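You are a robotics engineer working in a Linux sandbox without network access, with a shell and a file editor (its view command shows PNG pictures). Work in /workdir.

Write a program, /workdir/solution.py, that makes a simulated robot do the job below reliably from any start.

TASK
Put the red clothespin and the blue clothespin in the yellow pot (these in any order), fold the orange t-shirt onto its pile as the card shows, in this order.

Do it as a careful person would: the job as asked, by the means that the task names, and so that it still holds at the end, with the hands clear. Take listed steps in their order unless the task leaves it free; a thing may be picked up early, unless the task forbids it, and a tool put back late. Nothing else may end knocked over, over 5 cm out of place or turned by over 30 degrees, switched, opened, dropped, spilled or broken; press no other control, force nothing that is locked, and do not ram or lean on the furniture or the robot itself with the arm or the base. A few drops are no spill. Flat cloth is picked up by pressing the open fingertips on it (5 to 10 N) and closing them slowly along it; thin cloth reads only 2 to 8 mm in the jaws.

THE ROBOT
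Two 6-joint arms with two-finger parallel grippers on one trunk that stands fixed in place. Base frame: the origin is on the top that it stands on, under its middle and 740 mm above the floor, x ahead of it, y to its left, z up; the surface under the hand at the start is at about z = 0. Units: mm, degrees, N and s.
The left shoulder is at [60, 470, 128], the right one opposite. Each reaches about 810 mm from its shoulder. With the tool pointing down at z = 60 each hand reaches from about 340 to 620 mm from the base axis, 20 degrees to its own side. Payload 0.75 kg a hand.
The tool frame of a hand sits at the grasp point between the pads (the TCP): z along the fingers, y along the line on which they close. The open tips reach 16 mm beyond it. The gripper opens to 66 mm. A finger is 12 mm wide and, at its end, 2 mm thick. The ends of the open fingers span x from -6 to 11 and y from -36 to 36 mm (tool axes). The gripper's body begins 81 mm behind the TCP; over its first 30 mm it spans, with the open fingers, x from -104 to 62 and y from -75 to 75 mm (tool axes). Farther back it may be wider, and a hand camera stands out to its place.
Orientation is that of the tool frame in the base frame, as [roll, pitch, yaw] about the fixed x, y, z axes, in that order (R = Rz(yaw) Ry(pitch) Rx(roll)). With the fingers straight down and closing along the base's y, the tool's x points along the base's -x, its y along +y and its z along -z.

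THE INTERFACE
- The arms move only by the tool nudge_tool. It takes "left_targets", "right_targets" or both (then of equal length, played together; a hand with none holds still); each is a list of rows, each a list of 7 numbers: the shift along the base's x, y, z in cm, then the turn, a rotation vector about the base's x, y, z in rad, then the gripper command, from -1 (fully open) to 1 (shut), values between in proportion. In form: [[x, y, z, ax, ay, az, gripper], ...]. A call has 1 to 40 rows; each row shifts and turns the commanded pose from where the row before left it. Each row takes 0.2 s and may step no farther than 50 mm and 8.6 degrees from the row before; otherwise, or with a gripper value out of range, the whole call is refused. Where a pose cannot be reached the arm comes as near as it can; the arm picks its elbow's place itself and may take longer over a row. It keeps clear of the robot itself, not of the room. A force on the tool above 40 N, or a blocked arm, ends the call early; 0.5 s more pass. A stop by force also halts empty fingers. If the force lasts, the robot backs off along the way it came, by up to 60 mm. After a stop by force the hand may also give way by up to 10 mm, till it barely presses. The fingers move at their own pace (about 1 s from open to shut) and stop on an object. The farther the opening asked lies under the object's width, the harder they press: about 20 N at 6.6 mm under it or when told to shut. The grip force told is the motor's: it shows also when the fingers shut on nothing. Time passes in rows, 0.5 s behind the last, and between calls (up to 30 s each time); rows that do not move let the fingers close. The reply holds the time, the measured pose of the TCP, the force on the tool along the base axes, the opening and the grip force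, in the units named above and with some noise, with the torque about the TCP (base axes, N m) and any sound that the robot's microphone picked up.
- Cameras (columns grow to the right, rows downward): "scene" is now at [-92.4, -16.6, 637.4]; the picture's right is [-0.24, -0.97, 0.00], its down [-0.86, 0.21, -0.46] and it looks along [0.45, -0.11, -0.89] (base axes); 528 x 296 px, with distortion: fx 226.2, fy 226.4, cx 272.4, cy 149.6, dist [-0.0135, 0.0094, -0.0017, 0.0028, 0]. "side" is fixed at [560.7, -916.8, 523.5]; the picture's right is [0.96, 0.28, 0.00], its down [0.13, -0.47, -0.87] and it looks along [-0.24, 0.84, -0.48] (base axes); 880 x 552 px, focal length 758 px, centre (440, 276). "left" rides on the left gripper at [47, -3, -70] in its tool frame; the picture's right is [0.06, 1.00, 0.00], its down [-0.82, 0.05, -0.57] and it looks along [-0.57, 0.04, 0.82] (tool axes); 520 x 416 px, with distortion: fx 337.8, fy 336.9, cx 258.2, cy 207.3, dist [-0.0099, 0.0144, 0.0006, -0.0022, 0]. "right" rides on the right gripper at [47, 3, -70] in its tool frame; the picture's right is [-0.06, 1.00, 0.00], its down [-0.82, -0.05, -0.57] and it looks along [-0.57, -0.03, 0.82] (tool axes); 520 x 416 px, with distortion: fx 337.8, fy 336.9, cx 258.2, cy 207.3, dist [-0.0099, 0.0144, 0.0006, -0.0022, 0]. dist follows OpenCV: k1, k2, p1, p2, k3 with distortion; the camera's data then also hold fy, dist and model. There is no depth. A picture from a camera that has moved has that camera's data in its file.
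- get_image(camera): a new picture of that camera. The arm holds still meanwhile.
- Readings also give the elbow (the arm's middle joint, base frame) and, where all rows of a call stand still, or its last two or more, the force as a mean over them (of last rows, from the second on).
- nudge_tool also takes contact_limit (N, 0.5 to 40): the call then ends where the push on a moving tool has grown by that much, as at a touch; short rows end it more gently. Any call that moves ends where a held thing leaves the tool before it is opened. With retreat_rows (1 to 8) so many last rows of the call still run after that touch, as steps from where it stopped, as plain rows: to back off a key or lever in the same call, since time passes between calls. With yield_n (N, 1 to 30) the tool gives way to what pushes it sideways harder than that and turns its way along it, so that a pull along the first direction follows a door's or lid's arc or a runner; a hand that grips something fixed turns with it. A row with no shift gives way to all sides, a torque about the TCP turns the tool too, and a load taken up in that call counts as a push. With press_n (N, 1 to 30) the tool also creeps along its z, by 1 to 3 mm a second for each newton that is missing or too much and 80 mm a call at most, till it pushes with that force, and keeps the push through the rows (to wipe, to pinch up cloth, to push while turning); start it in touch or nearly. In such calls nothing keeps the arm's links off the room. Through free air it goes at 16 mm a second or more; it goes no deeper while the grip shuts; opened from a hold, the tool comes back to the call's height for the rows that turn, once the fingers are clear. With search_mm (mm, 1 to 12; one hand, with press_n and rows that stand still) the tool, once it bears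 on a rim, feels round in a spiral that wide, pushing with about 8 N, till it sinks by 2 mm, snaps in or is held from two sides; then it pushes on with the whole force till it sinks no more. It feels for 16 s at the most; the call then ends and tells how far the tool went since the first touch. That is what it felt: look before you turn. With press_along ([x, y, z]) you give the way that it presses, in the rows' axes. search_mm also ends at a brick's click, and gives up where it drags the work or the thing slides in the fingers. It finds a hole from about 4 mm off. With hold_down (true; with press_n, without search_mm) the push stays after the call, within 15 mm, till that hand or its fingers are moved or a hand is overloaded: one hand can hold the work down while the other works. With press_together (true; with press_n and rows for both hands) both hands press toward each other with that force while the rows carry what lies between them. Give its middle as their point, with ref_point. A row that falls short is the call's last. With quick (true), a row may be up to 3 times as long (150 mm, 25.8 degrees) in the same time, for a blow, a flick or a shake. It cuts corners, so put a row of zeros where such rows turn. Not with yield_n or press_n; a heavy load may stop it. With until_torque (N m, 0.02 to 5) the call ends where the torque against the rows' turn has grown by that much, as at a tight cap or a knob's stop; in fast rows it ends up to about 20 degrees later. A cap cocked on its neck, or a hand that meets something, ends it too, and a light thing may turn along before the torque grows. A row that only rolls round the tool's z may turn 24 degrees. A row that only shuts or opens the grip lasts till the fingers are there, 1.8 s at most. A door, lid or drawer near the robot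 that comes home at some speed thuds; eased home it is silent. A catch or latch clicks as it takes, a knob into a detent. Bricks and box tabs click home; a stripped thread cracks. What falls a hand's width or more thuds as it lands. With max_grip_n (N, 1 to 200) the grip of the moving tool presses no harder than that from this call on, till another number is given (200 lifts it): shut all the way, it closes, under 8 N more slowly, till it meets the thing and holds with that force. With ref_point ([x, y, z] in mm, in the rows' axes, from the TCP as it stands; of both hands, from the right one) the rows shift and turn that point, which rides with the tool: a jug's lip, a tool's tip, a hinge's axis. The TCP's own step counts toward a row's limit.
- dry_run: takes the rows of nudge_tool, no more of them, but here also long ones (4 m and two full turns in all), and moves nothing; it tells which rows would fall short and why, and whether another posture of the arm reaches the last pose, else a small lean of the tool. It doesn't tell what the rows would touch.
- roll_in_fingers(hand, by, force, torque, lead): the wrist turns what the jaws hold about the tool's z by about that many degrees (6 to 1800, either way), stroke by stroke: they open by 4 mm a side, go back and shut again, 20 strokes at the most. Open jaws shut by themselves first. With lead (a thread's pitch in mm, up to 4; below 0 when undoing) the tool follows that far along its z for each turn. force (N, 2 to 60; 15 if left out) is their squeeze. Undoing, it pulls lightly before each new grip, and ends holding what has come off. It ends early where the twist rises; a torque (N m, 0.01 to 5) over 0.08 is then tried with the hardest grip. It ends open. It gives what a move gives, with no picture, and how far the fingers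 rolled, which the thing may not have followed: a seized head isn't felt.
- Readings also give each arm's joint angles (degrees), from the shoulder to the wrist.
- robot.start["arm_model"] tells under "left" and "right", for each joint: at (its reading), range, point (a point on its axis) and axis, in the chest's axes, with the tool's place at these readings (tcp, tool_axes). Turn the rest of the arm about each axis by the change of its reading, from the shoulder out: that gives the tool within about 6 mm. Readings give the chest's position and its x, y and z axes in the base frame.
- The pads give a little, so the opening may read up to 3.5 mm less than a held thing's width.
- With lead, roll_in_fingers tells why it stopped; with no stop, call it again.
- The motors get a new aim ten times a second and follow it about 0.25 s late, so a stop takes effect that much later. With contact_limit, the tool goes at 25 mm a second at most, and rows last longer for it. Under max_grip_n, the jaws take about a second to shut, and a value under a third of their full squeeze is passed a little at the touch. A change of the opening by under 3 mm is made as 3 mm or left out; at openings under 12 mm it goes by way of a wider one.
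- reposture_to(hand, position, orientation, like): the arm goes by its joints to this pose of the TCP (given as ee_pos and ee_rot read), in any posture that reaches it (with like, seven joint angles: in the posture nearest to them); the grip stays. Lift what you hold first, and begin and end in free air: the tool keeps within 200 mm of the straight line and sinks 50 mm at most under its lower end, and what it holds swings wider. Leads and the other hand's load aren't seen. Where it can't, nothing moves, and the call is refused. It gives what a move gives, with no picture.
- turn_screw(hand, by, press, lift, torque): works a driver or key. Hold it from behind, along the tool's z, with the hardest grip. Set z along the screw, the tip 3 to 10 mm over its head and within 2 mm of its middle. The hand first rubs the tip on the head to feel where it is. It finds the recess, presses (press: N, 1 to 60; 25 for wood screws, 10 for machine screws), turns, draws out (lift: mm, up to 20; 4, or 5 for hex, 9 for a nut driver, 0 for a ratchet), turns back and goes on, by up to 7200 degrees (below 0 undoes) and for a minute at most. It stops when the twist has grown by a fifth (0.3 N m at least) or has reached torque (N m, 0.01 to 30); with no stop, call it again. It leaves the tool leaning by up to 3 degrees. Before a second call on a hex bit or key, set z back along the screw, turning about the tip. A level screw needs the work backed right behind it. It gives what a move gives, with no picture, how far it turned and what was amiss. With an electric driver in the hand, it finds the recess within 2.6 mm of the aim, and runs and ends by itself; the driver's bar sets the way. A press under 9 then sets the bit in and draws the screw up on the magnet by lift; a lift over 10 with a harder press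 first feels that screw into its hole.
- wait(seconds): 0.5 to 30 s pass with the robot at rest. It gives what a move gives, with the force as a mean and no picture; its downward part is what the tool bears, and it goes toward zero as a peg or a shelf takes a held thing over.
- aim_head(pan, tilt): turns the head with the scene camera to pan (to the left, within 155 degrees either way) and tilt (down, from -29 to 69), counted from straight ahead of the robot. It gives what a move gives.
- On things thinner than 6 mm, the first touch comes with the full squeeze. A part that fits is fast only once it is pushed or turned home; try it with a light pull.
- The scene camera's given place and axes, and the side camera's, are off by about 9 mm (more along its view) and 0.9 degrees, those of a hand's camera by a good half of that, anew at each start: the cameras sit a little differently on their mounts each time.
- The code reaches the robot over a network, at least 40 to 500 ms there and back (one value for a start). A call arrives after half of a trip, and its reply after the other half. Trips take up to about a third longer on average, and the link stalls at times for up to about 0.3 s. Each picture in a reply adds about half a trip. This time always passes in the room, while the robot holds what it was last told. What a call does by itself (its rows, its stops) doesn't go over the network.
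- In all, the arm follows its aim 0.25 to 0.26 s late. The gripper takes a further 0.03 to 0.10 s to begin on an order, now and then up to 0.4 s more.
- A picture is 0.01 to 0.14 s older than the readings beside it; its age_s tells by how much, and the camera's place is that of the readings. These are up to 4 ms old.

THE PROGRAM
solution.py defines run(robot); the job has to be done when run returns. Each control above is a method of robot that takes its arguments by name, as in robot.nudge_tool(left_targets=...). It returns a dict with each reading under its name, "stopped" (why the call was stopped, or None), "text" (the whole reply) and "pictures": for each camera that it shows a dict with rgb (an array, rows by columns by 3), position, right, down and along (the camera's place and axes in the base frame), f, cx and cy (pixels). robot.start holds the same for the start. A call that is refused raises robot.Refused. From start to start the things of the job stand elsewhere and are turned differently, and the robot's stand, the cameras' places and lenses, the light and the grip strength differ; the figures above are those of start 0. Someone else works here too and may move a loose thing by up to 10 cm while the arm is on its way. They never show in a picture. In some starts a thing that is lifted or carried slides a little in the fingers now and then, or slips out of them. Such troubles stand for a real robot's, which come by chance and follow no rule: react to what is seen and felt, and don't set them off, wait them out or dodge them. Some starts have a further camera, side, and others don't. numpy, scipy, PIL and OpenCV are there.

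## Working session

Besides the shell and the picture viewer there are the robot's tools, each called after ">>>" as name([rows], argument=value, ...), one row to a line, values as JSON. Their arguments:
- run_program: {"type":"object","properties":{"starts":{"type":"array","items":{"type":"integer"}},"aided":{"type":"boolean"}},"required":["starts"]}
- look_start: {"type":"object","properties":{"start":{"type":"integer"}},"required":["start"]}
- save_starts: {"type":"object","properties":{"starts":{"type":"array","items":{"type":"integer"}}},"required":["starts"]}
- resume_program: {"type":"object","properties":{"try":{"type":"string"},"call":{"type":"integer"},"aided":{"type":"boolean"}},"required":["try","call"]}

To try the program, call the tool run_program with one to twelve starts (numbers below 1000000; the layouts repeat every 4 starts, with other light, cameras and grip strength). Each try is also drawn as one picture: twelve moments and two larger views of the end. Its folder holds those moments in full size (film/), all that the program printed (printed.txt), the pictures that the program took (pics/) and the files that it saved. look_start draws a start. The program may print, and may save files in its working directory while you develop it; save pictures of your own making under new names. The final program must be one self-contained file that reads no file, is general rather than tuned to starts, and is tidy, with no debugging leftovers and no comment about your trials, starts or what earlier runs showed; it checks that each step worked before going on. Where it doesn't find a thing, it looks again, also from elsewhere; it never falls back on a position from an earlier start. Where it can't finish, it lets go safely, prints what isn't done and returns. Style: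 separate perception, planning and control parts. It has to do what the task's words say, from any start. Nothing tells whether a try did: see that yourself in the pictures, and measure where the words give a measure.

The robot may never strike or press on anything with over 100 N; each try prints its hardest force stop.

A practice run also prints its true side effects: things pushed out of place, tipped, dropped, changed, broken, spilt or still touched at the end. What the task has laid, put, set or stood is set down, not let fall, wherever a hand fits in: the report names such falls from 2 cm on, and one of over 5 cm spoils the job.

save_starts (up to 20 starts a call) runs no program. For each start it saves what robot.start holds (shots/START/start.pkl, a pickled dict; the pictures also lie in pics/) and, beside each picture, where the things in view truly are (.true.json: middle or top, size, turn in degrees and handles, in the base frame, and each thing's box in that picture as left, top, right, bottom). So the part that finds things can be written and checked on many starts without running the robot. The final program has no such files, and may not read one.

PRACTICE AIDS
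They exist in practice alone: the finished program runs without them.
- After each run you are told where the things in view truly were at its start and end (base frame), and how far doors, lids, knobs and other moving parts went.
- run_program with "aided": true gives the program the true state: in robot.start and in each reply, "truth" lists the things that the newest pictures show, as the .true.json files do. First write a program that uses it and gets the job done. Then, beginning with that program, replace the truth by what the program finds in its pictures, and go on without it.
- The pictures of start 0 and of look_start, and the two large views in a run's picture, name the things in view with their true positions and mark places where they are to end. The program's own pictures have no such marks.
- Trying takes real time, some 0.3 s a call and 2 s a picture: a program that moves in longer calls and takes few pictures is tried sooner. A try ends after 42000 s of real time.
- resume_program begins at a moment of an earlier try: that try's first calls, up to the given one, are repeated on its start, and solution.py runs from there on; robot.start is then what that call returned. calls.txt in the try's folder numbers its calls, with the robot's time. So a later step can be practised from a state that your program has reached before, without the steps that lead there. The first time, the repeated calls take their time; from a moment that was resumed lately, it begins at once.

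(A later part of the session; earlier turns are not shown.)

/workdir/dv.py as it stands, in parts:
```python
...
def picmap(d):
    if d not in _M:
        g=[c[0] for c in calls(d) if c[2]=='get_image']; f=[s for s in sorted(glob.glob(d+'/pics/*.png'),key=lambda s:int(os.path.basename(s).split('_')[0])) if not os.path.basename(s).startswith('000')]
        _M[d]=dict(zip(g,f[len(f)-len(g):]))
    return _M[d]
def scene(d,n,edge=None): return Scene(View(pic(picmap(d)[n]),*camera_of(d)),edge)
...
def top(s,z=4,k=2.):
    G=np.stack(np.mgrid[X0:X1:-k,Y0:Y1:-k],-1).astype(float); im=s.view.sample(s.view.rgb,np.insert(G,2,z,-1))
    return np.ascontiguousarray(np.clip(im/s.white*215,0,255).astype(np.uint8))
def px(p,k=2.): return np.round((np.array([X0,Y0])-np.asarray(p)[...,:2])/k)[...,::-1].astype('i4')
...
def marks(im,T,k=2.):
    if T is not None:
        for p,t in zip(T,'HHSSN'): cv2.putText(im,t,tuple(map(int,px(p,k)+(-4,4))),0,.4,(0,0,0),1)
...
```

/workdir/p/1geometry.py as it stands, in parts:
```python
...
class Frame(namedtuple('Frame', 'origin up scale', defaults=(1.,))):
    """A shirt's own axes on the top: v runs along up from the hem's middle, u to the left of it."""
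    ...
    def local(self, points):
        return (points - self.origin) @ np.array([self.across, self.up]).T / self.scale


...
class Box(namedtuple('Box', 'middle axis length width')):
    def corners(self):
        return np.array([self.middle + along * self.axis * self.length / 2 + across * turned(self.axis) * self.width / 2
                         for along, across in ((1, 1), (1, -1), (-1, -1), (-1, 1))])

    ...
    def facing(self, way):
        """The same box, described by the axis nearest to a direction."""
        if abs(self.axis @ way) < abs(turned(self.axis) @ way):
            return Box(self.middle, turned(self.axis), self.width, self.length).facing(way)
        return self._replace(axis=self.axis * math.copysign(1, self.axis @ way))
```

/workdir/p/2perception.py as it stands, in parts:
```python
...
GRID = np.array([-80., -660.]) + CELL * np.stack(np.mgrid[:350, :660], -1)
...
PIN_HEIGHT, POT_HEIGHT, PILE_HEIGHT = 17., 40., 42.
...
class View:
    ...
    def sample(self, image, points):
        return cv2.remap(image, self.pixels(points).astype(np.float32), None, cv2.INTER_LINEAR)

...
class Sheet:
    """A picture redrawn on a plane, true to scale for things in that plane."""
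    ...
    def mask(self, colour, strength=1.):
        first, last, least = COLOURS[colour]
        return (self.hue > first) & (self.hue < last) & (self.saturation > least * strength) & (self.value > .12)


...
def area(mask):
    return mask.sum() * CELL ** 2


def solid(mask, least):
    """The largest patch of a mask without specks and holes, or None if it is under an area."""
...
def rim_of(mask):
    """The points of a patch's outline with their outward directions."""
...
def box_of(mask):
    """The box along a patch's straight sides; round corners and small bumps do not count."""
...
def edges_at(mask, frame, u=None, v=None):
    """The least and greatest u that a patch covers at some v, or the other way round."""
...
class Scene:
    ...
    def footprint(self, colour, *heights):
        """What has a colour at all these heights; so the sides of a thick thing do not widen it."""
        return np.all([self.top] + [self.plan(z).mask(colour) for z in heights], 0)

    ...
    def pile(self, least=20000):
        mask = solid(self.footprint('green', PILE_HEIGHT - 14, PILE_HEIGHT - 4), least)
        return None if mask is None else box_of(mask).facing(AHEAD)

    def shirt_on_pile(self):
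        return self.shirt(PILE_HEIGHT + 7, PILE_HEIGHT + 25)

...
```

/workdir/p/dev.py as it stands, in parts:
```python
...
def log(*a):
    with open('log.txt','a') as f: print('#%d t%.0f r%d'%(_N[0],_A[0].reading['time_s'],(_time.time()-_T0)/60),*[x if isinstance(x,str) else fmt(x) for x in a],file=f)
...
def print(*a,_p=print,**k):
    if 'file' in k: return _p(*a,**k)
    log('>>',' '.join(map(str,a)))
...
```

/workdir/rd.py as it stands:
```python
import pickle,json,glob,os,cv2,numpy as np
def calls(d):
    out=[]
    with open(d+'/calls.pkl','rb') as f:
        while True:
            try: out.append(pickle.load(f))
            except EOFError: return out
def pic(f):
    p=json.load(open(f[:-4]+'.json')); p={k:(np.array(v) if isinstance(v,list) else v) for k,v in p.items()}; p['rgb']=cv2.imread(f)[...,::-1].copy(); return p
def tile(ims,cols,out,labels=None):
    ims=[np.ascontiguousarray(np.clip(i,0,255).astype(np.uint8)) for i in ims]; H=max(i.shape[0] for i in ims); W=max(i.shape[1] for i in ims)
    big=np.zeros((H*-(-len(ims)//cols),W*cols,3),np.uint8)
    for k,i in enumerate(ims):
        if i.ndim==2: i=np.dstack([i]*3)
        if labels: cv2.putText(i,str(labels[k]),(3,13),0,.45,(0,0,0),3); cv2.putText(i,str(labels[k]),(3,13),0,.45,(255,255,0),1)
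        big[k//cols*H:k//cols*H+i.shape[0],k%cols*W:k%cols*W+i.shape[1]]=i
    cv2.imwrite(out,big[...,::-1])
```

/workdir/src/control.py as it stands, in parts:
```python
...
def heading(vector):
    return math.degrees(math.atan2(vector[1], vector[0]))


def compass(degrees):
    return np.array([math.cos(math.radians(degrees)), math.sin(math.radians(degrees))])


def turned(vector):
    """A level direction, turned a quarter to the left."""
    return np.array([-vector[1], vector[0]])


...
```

```bash
cd /workdir; cat > tmp/t2.py <<'E'
from dv import *
ims=[];lab=[];k=.8
for d in sorted(glob.glob('runs/034_start*')):
    for l in open(d+'/log.txt'):
        if ' on pile ' not in l: continue
        n=int(l.split()[0][1:]); s=scene(d,n); m=s.shirt_on_pile(); g=re.findall(r'box\(\[(-?\d+),(-?\d+)\] (-?\d+) (\d+)x(\d+)',l)[1]; g=list(map(float,g)); pile=Box(np.array(g[:2]),compass(g[2]),g[3],g[4])
        b=box_of(m).facing(pile.axis); rim=rim_of(m)[0]; loc=Frame(b.middle,b.axis).local(rim); P=Frame(pile.middle,pile.axis).local(rim)
        print(d[-2:],'out L/R/end/collar',np.round([loc[:,0].max()-b.width/2,-loc[:,0].min()-b.width/2,loc[:,1].max()-b.length/2,-loc[:,1].min()-b.length/2]),'own ext',np.ptp(loc,axis=0).round(),'pile frame',P.max(0).round(),P.min(0).round(),'turn %.1f'%(heading(b.axis)-g[2]),'fill %.2f'%(area(m)/np.prod(cv2.minAreaRect(rim.astype('f4'))[1])))
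        a,c=np.mgrid[150:-150:-k,130:-130:-k]; Q=pile.middle+a[...,None]*pile.axis+c[...,None]*turned(pile.axis)
        im=np.ascontiguousarray(np.clip(s.view.sample(s.view.rgb,np.insert(Q,2,58,-1))/s.white*215,0,255).astype(np.uint8))
        q=lambda p:np.round((np.array([130,150])-Frame(pile.middle,pile.axis).local(p))/k).astype('i4')
        cv2.polylines(im,[q(rim)],True,(0,0,255),1); cv2.polylines(im,[q(b.corners())],True,(0,0,0),1); ims.append(im); lab.append(d[-2:])
for st in (86,87,88):
    d=f'runs/034_start{st}'; l=[l for l in open(d+'/log.txt') if ' pile box' in l][1]; n=int(l.split()[0][1:]); s=scene(d,n); pile=s.pile(); m=solid(s.footprint('green',28,38),2000); rim=rim_of(m)[0]; P=Frame(pile.middle,pile.axis).local(rim)
    print('green',pile.length,pile.width,P.max(0).round(),P.min(0).round(),'fill %.2f'%(area(m)/np.prod(cv2.minAreaRect(rim.astype('f4'))[1])))
    a,c=np.mgrid[150:-150:-k,130:-130:-k]; Q=pile.middle+a[...,None]*pile.axis+c[...,None]*turned(pile.axis)
    im=np.ascontiguousarray(np.clip(s.view.sample(s.view.rgb,np.insert(Q,2,35,-1))/s.white*215,0,255).astype(np.uint8))
    q=lambda p:np.round((np.array([130,150])-Frame(pile.middle,pile.axis).local(p))/k).astype('i4')
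    cv2.polylines(im,[q(rim)],True,(0,0,255),1); cv2.polylines(im,[q(pile.corners())],True,(0,0,0),1); ims.append(im); lab.append('pile')
tile(ims,6,'tmp/a.png',lab)
E
./py tmp/t2.py
```

```text
86 out L/R/end/collar [ 2. 12.  3.  8.] own ext [199. 227.] pile frame [ 89. 102.] [-112. -125.] turn 2.6 fill 0.86
87 out L/R/end/collar [2. 3. 4. 8.] own ext [179. 241.] pile frame [ 96. 117.] [ -83. -125.] turn 0.4 fill 0.89
88 out L/R/end/collar [ 5. 15.  4. 10.] own ext [205. 238.] pile frame [ 99. 111.] [-104. -124.] turn -2.3 fill 0.84
89 out L/R/end/collar [5. 8. 4. 7.] own ext [190. 228.] pile frame [ 95. 118.] [ -93. -118.] turn -4.1 fill 0.87
91 out L/R/end/collar [ 2. 13.  7.  9.] own ext [183. 244.] pile frame [ 87. 112.] [-103. -128.] turn 2.6 fill 0.83
92 out L/R/end/collar [3. 3. 4. 4.] own ext [179. 224.] pile frame [ 86. 116.] [ -97. -115.] turn 4.0 fill 0.90
93 out L/R/end/collar [ 2.  8.  4. 11.] own ext [176. 241.] pile frame [ 84. 117.] [ -92. -125.] turn -0.5 fill 0.88
94 out L/R/end/collar [ 4. 14.  3.  9.] own ext [204. 244.] pile frame [ 91. 111.] [-116. -134.] turn 3.2 fill 0.84
95 out L/R/end/collar [ 3. 11.  4.  7.] own ext [193. 240.] pile frame [ 90. 114.] [-106. -126.] turn 2.0 fill 0.86
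green 208.7725051310807 174.75937345258166 [ 90. 107.] [ -90. -111.] fill 0.91
green 211.73709250864772 178.26994055457533 [ 91. 107.] [ -92. -113.] fill 0.91
green 212.06745332784214 177.8827725190509 [ 91. 107.] [ -91. -113.] fill 0.91
```

View /workdir/tmp/a.png

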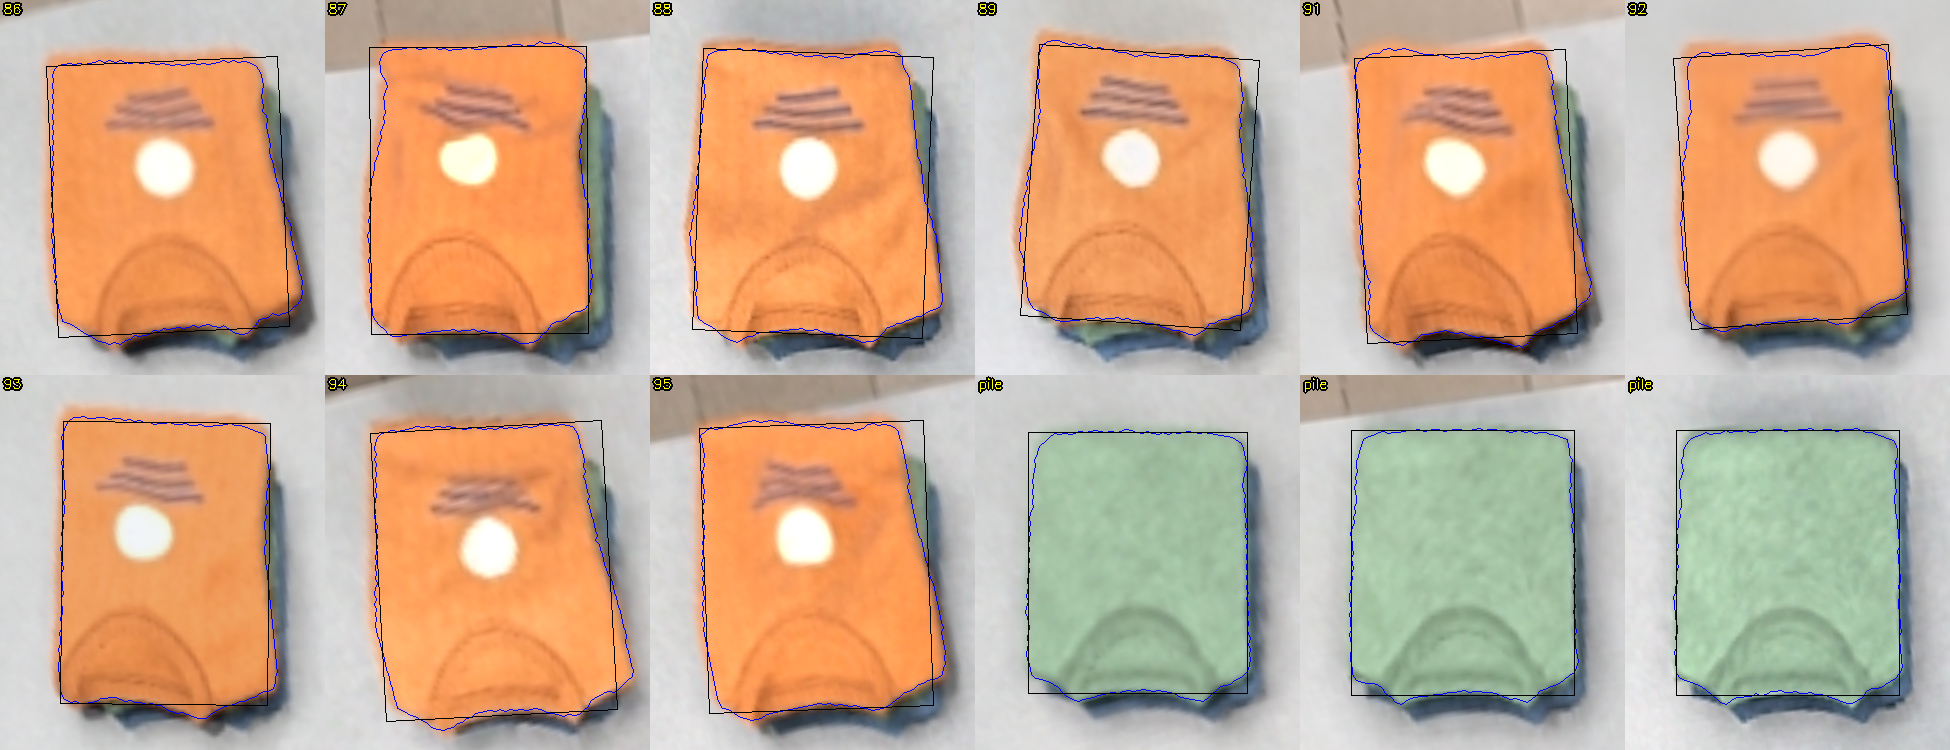

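```bash
cd /workdir; cat > tmp/t3.py <<'E'
from dv import *
def slope_mask(s,pile,along,z):
    r=(GRID-pile.middle)@pile.axis; Z=np.interp(r,(-100,along),(PILE_HEIGHT+10,z))
    return solid(Sheet(s.view,s.white,np.dstack([GRID,Z])).mask('orange')&s.top,6000)
def line(m,pile,end):
    fr=Frame(pile.middle,pile.axis); rows=np.arange(-85,end-25,10.); E=np.array([edges_at(m,fr,v=r) for r in rows]); b,a=np.polyfit(rows,E.mean(1),1)
    return a+b*end,a-85*b,math.degrees(b)
ims=[];lab=[];k=1.
for d in sorted(glob.glob('runs/034_start*')):
    L=open(d+'/log.txt').read().splitlines(); on=[l for l in L if ' on pile ' in l]
    if not on: continue
    l=on[0]; g=list(map(float,re.findall(r'box\(\[(-?\d+),(-?\d+)\] (-?\d+) (\d+)x(\d+)',l)[1])); pile=Box(np.array(g[:2]),compass(g[2]),g[3],g[4]); fr=Frame(pile.middle,pile.axis)
    D=[l for l in L if ' draw ' in l][:8]; o=[]
    for a,b in zip(D[::2],D[1::2]):
        n=int(a.split()[0][1:]); q=max(c for c in picmap(d) if c<=n and 'scene' in picmap(d)[c]); s=scene(d,q); A,B=(np.array(eval(x.split()[-1]),float) for x in (a,b))
        mid=(A+B)/2; u,v=fr.local(mid[:2]); m=slope_mask(s,pile,v,mid[2]+3); e=np.mean([edges_at(m,fr,u=x)[1] for x in (-48,48)])
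        o.append('h(%+3.0f %+4.1f°) c(%+3.0f %+3.0f %+4.1f°) e%+3.0f'%(u,heading((A-B)[:2])-90-g[2],*line(m,pile,e),e-v))
    n=int(l.split()[0][1:]); m=scene(d,n).shirt_on_pile(); e=np.mean([edges_at(m,fr,u=x)[1] for x in (-48,48)])
    print(d[-2:],' | '.join(o),'|| c(%+3.0f %+3.0f %+4.1f°) e%+3.0f'%(*line(m,pile,e),e-v))
E
./py tmp/t3.py
```

```text
86 h( -2 -0.0°) c( -2  +9 -5.8°) e+16 | h( -3 +3.3°) c( -1  -0 -0.2°) e+13 | h( -4 +7.0°) c( +3 -10 +3.7°) e+12 | h( -2 +7.9°) c( +5 -10 +4.6°) e+11 || c( +8 -13 +6.5°) e +9
87 h( -0 -0.9°) c( +0 +14 -6.3°) e+32 | h( -1 -1.7°) c( +1 +12 -3.8°) e+31 | h( -2 -2.5°) c( +5  +8 -1.0°) e+37 | h( -4 -4.8°) c( +5 +10 -1.6°) e+31 || c( +4  +8 -1.1°) e+35
88 h( -1 +1.6°) c( +2  +4 -1.1°) e+21 | h( -0 +1.5°) c( +4  +1 +0.9°) e+23 | h( +0 +1.9°) c( +6  -2 +2.1°) e+25 | h( -1 +1.5°) c( +5  -1 +1.6°) e+24 || c( +8  -4 +3.5°) e+20
89 h( -1 +3.0°) c( -1  +5 -2.5°) e+31 | h( -1 +0.4°) c( +0  -0 +0.2°) e+32 | h( -1 -4.4°) c( +1  +1 -0.3°) e+35 | h( -2 -5.9°) c( -0  +3 -1.0°) e+34 || c( -1  +1 -0.5°) e+34
91 h( -2 +3.3°) c( +5  +1 +1.9°) e+27 | h( -1 +0.4°) c( +8  -5 +4.6°) e+28 | h( -2 +1.7°) c(+10 -11 +6.3°) e+31 | h( -3 +0.8°) c(+10 -10 +5.9°) e+31 || c(+12 -12 +7.2°) e+30
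92 h( -1 +1.9°) c( -1  -1 -0.3°) e+25 | h( -1 -0.4°) c( -1  -3 +0.6°) e+25 | h( -0 -0.1°) c( +2  -5 +2.2°) e+26 | h( -2 -0.5°) c( +1  -4 +1.6°) e+26 || c( +2  -7 +2.4°) e+26
93 h( -2 +2.0°) c( -7  +2 -3.9°) e+28 | h( -2 +1.0°) c( -5  -1 -1.4°) e+30 | h( -2 -1.4°) c( -5  -2 -1.1°) e+36 | h( -3 -2.3°) c( -7  -1 -1.8°) e+34 || c( -1  -3 +0.6°) e+34
94 h( -2 +3.1°) c( +5  -2 +3.4°) e+19 | h( -4 -0.9°) c( +4  -2 +2.2°) e+16 | h( -2 +5.1°) c(+11 -13 +7.0°) e+17 | h( -1 +5.5°) c(+12 -13 +7.2°) e+16 || c(+13 -15 +8.5°) e+15
95 h( -1 +0.7°) c( +9  -3 +5.6°) e+23 | h( -2 +2.5°) c( +7  -9 +5.5°) e+26 | h( -1 +1.2°) c(+10 -11 +6.0°) e+29 | h( -2 -0.6°) c( +8 -10 +5.4°) e+27 || c(+12 -12 +6.9°) e+28
```

```bash
cd /workdir; cat > tmp/t4.py <<'E'
# every fit picture of some starts, with the grasps that followed
from dv import *
run=sys.argv[1]; ims=[];lab=[];k=2.2
for st in sys.argv[2:]:
    st,*rng=st.split(':'); lo,hi=(int(rng[0]),int(rng[1])) if rng else (0,999)
    d=f'runs/{run}_start{st}'; L=open(d+'/log.txt').read().splitlines()
    for i,l in enumerate(L):
        w=l.split(); n=int(w[0][1:])
        if w[3]!='fit' or not lo<=n<=hi: continue
        q=max(c for c in picmap(d) if c<=n and 'scene' in picmap(d)[c]); im=top(scene(d,q),4,k); marks(im,np.array(eval(re.search(r'T(\S+)',l)[1])),k)
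        if i+1<len(L) and ' pinch ' in L[i+1]:
            for h,p,y,g in re.findall(r'([lr]):G\((\S+) y(-?\d+) g(\d+)',L[i+1]):
                p=np.array(eval(p),float); c=compass(int(y)+90)*int(g)/2; cv2.line(im,tuple(map(int,px(p+c,k))),tuple(map(int,px(p-c,k))),(0,0,255) if h=='l' else (0,140,0),2)
        ims.append(im); lab.append(f'{st}#{n} F{w[4]}')
tile(ims,7,'tmp/a.png',lab)
E
./py tmp/t4.py 034 85:80:260 90:158:330 94:100:145 94:230:350
```

```text
(no output)
```

View /workdir/tmp/a.png

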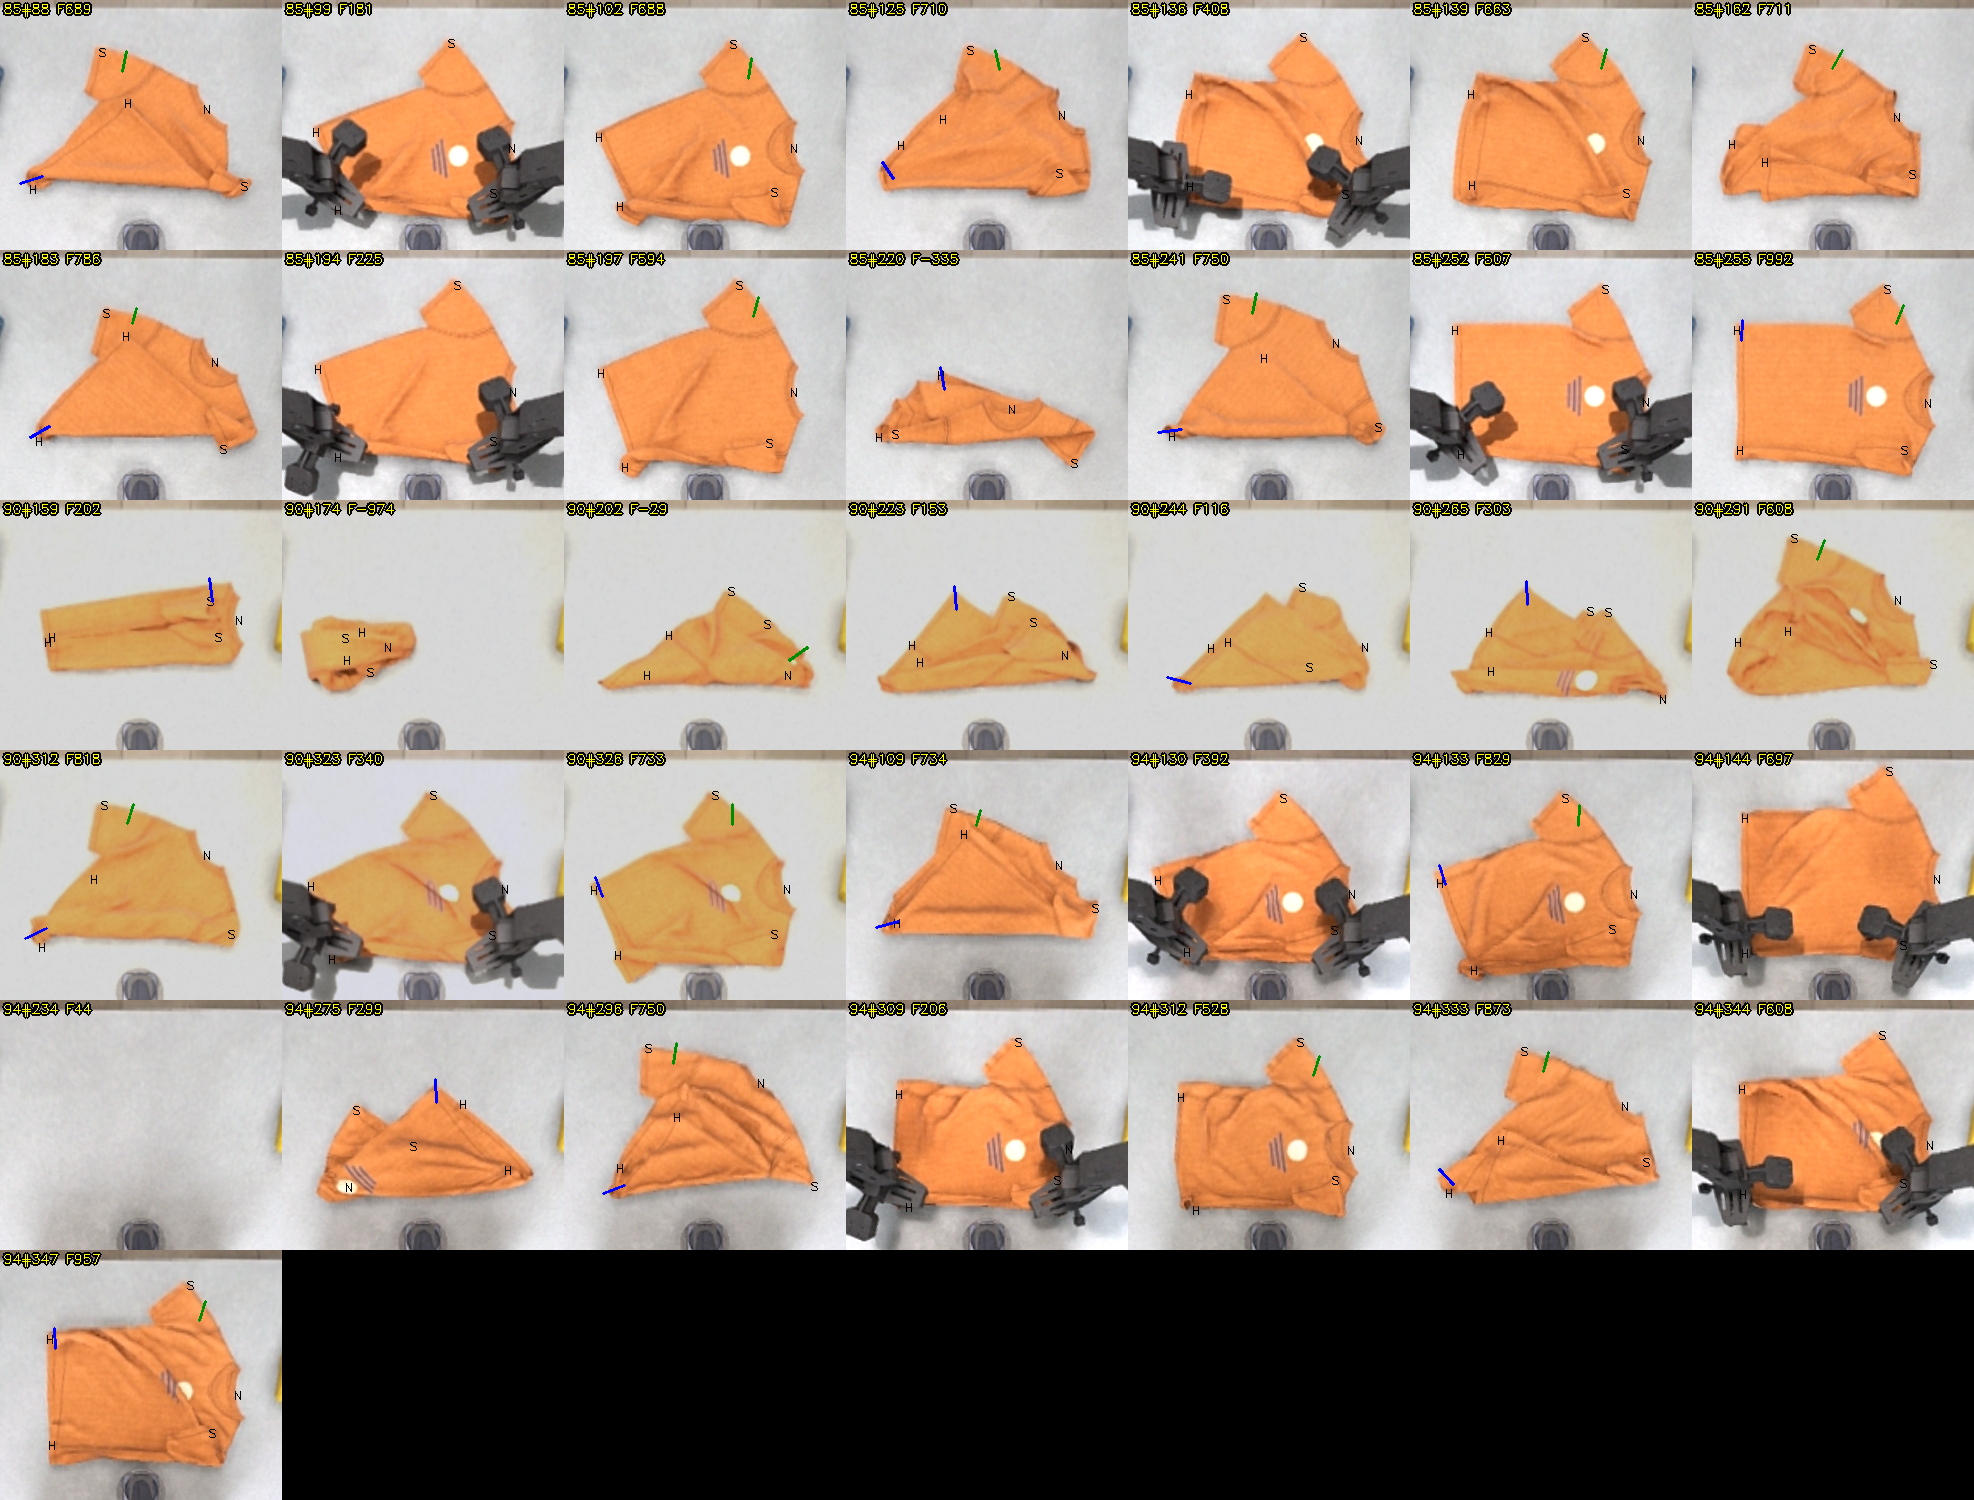

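```bash
cd /workdir; ls; wc -l p/*.py
```

```text
__pycache__
cal.py
dv.py
ed.py
exp
fits.py
l2.sh
lab.py
lg.py
loc
loc.py
mk.sh
mkp.sh
mont.py
old
onp.py
p
pics
pin.py
py
rd.py
runs
sds.py
sdz.py
seq.py
sheet.py
shots
shw.py
sim
solution.py
src
start0
ten.py
tmp
  109 p/1geometry.py
  436 p/2perception.py
  452 p/3planning.py
  234 p/4control.py
  369 p/5task.py
   87 p/dev.py
 1687 total
```

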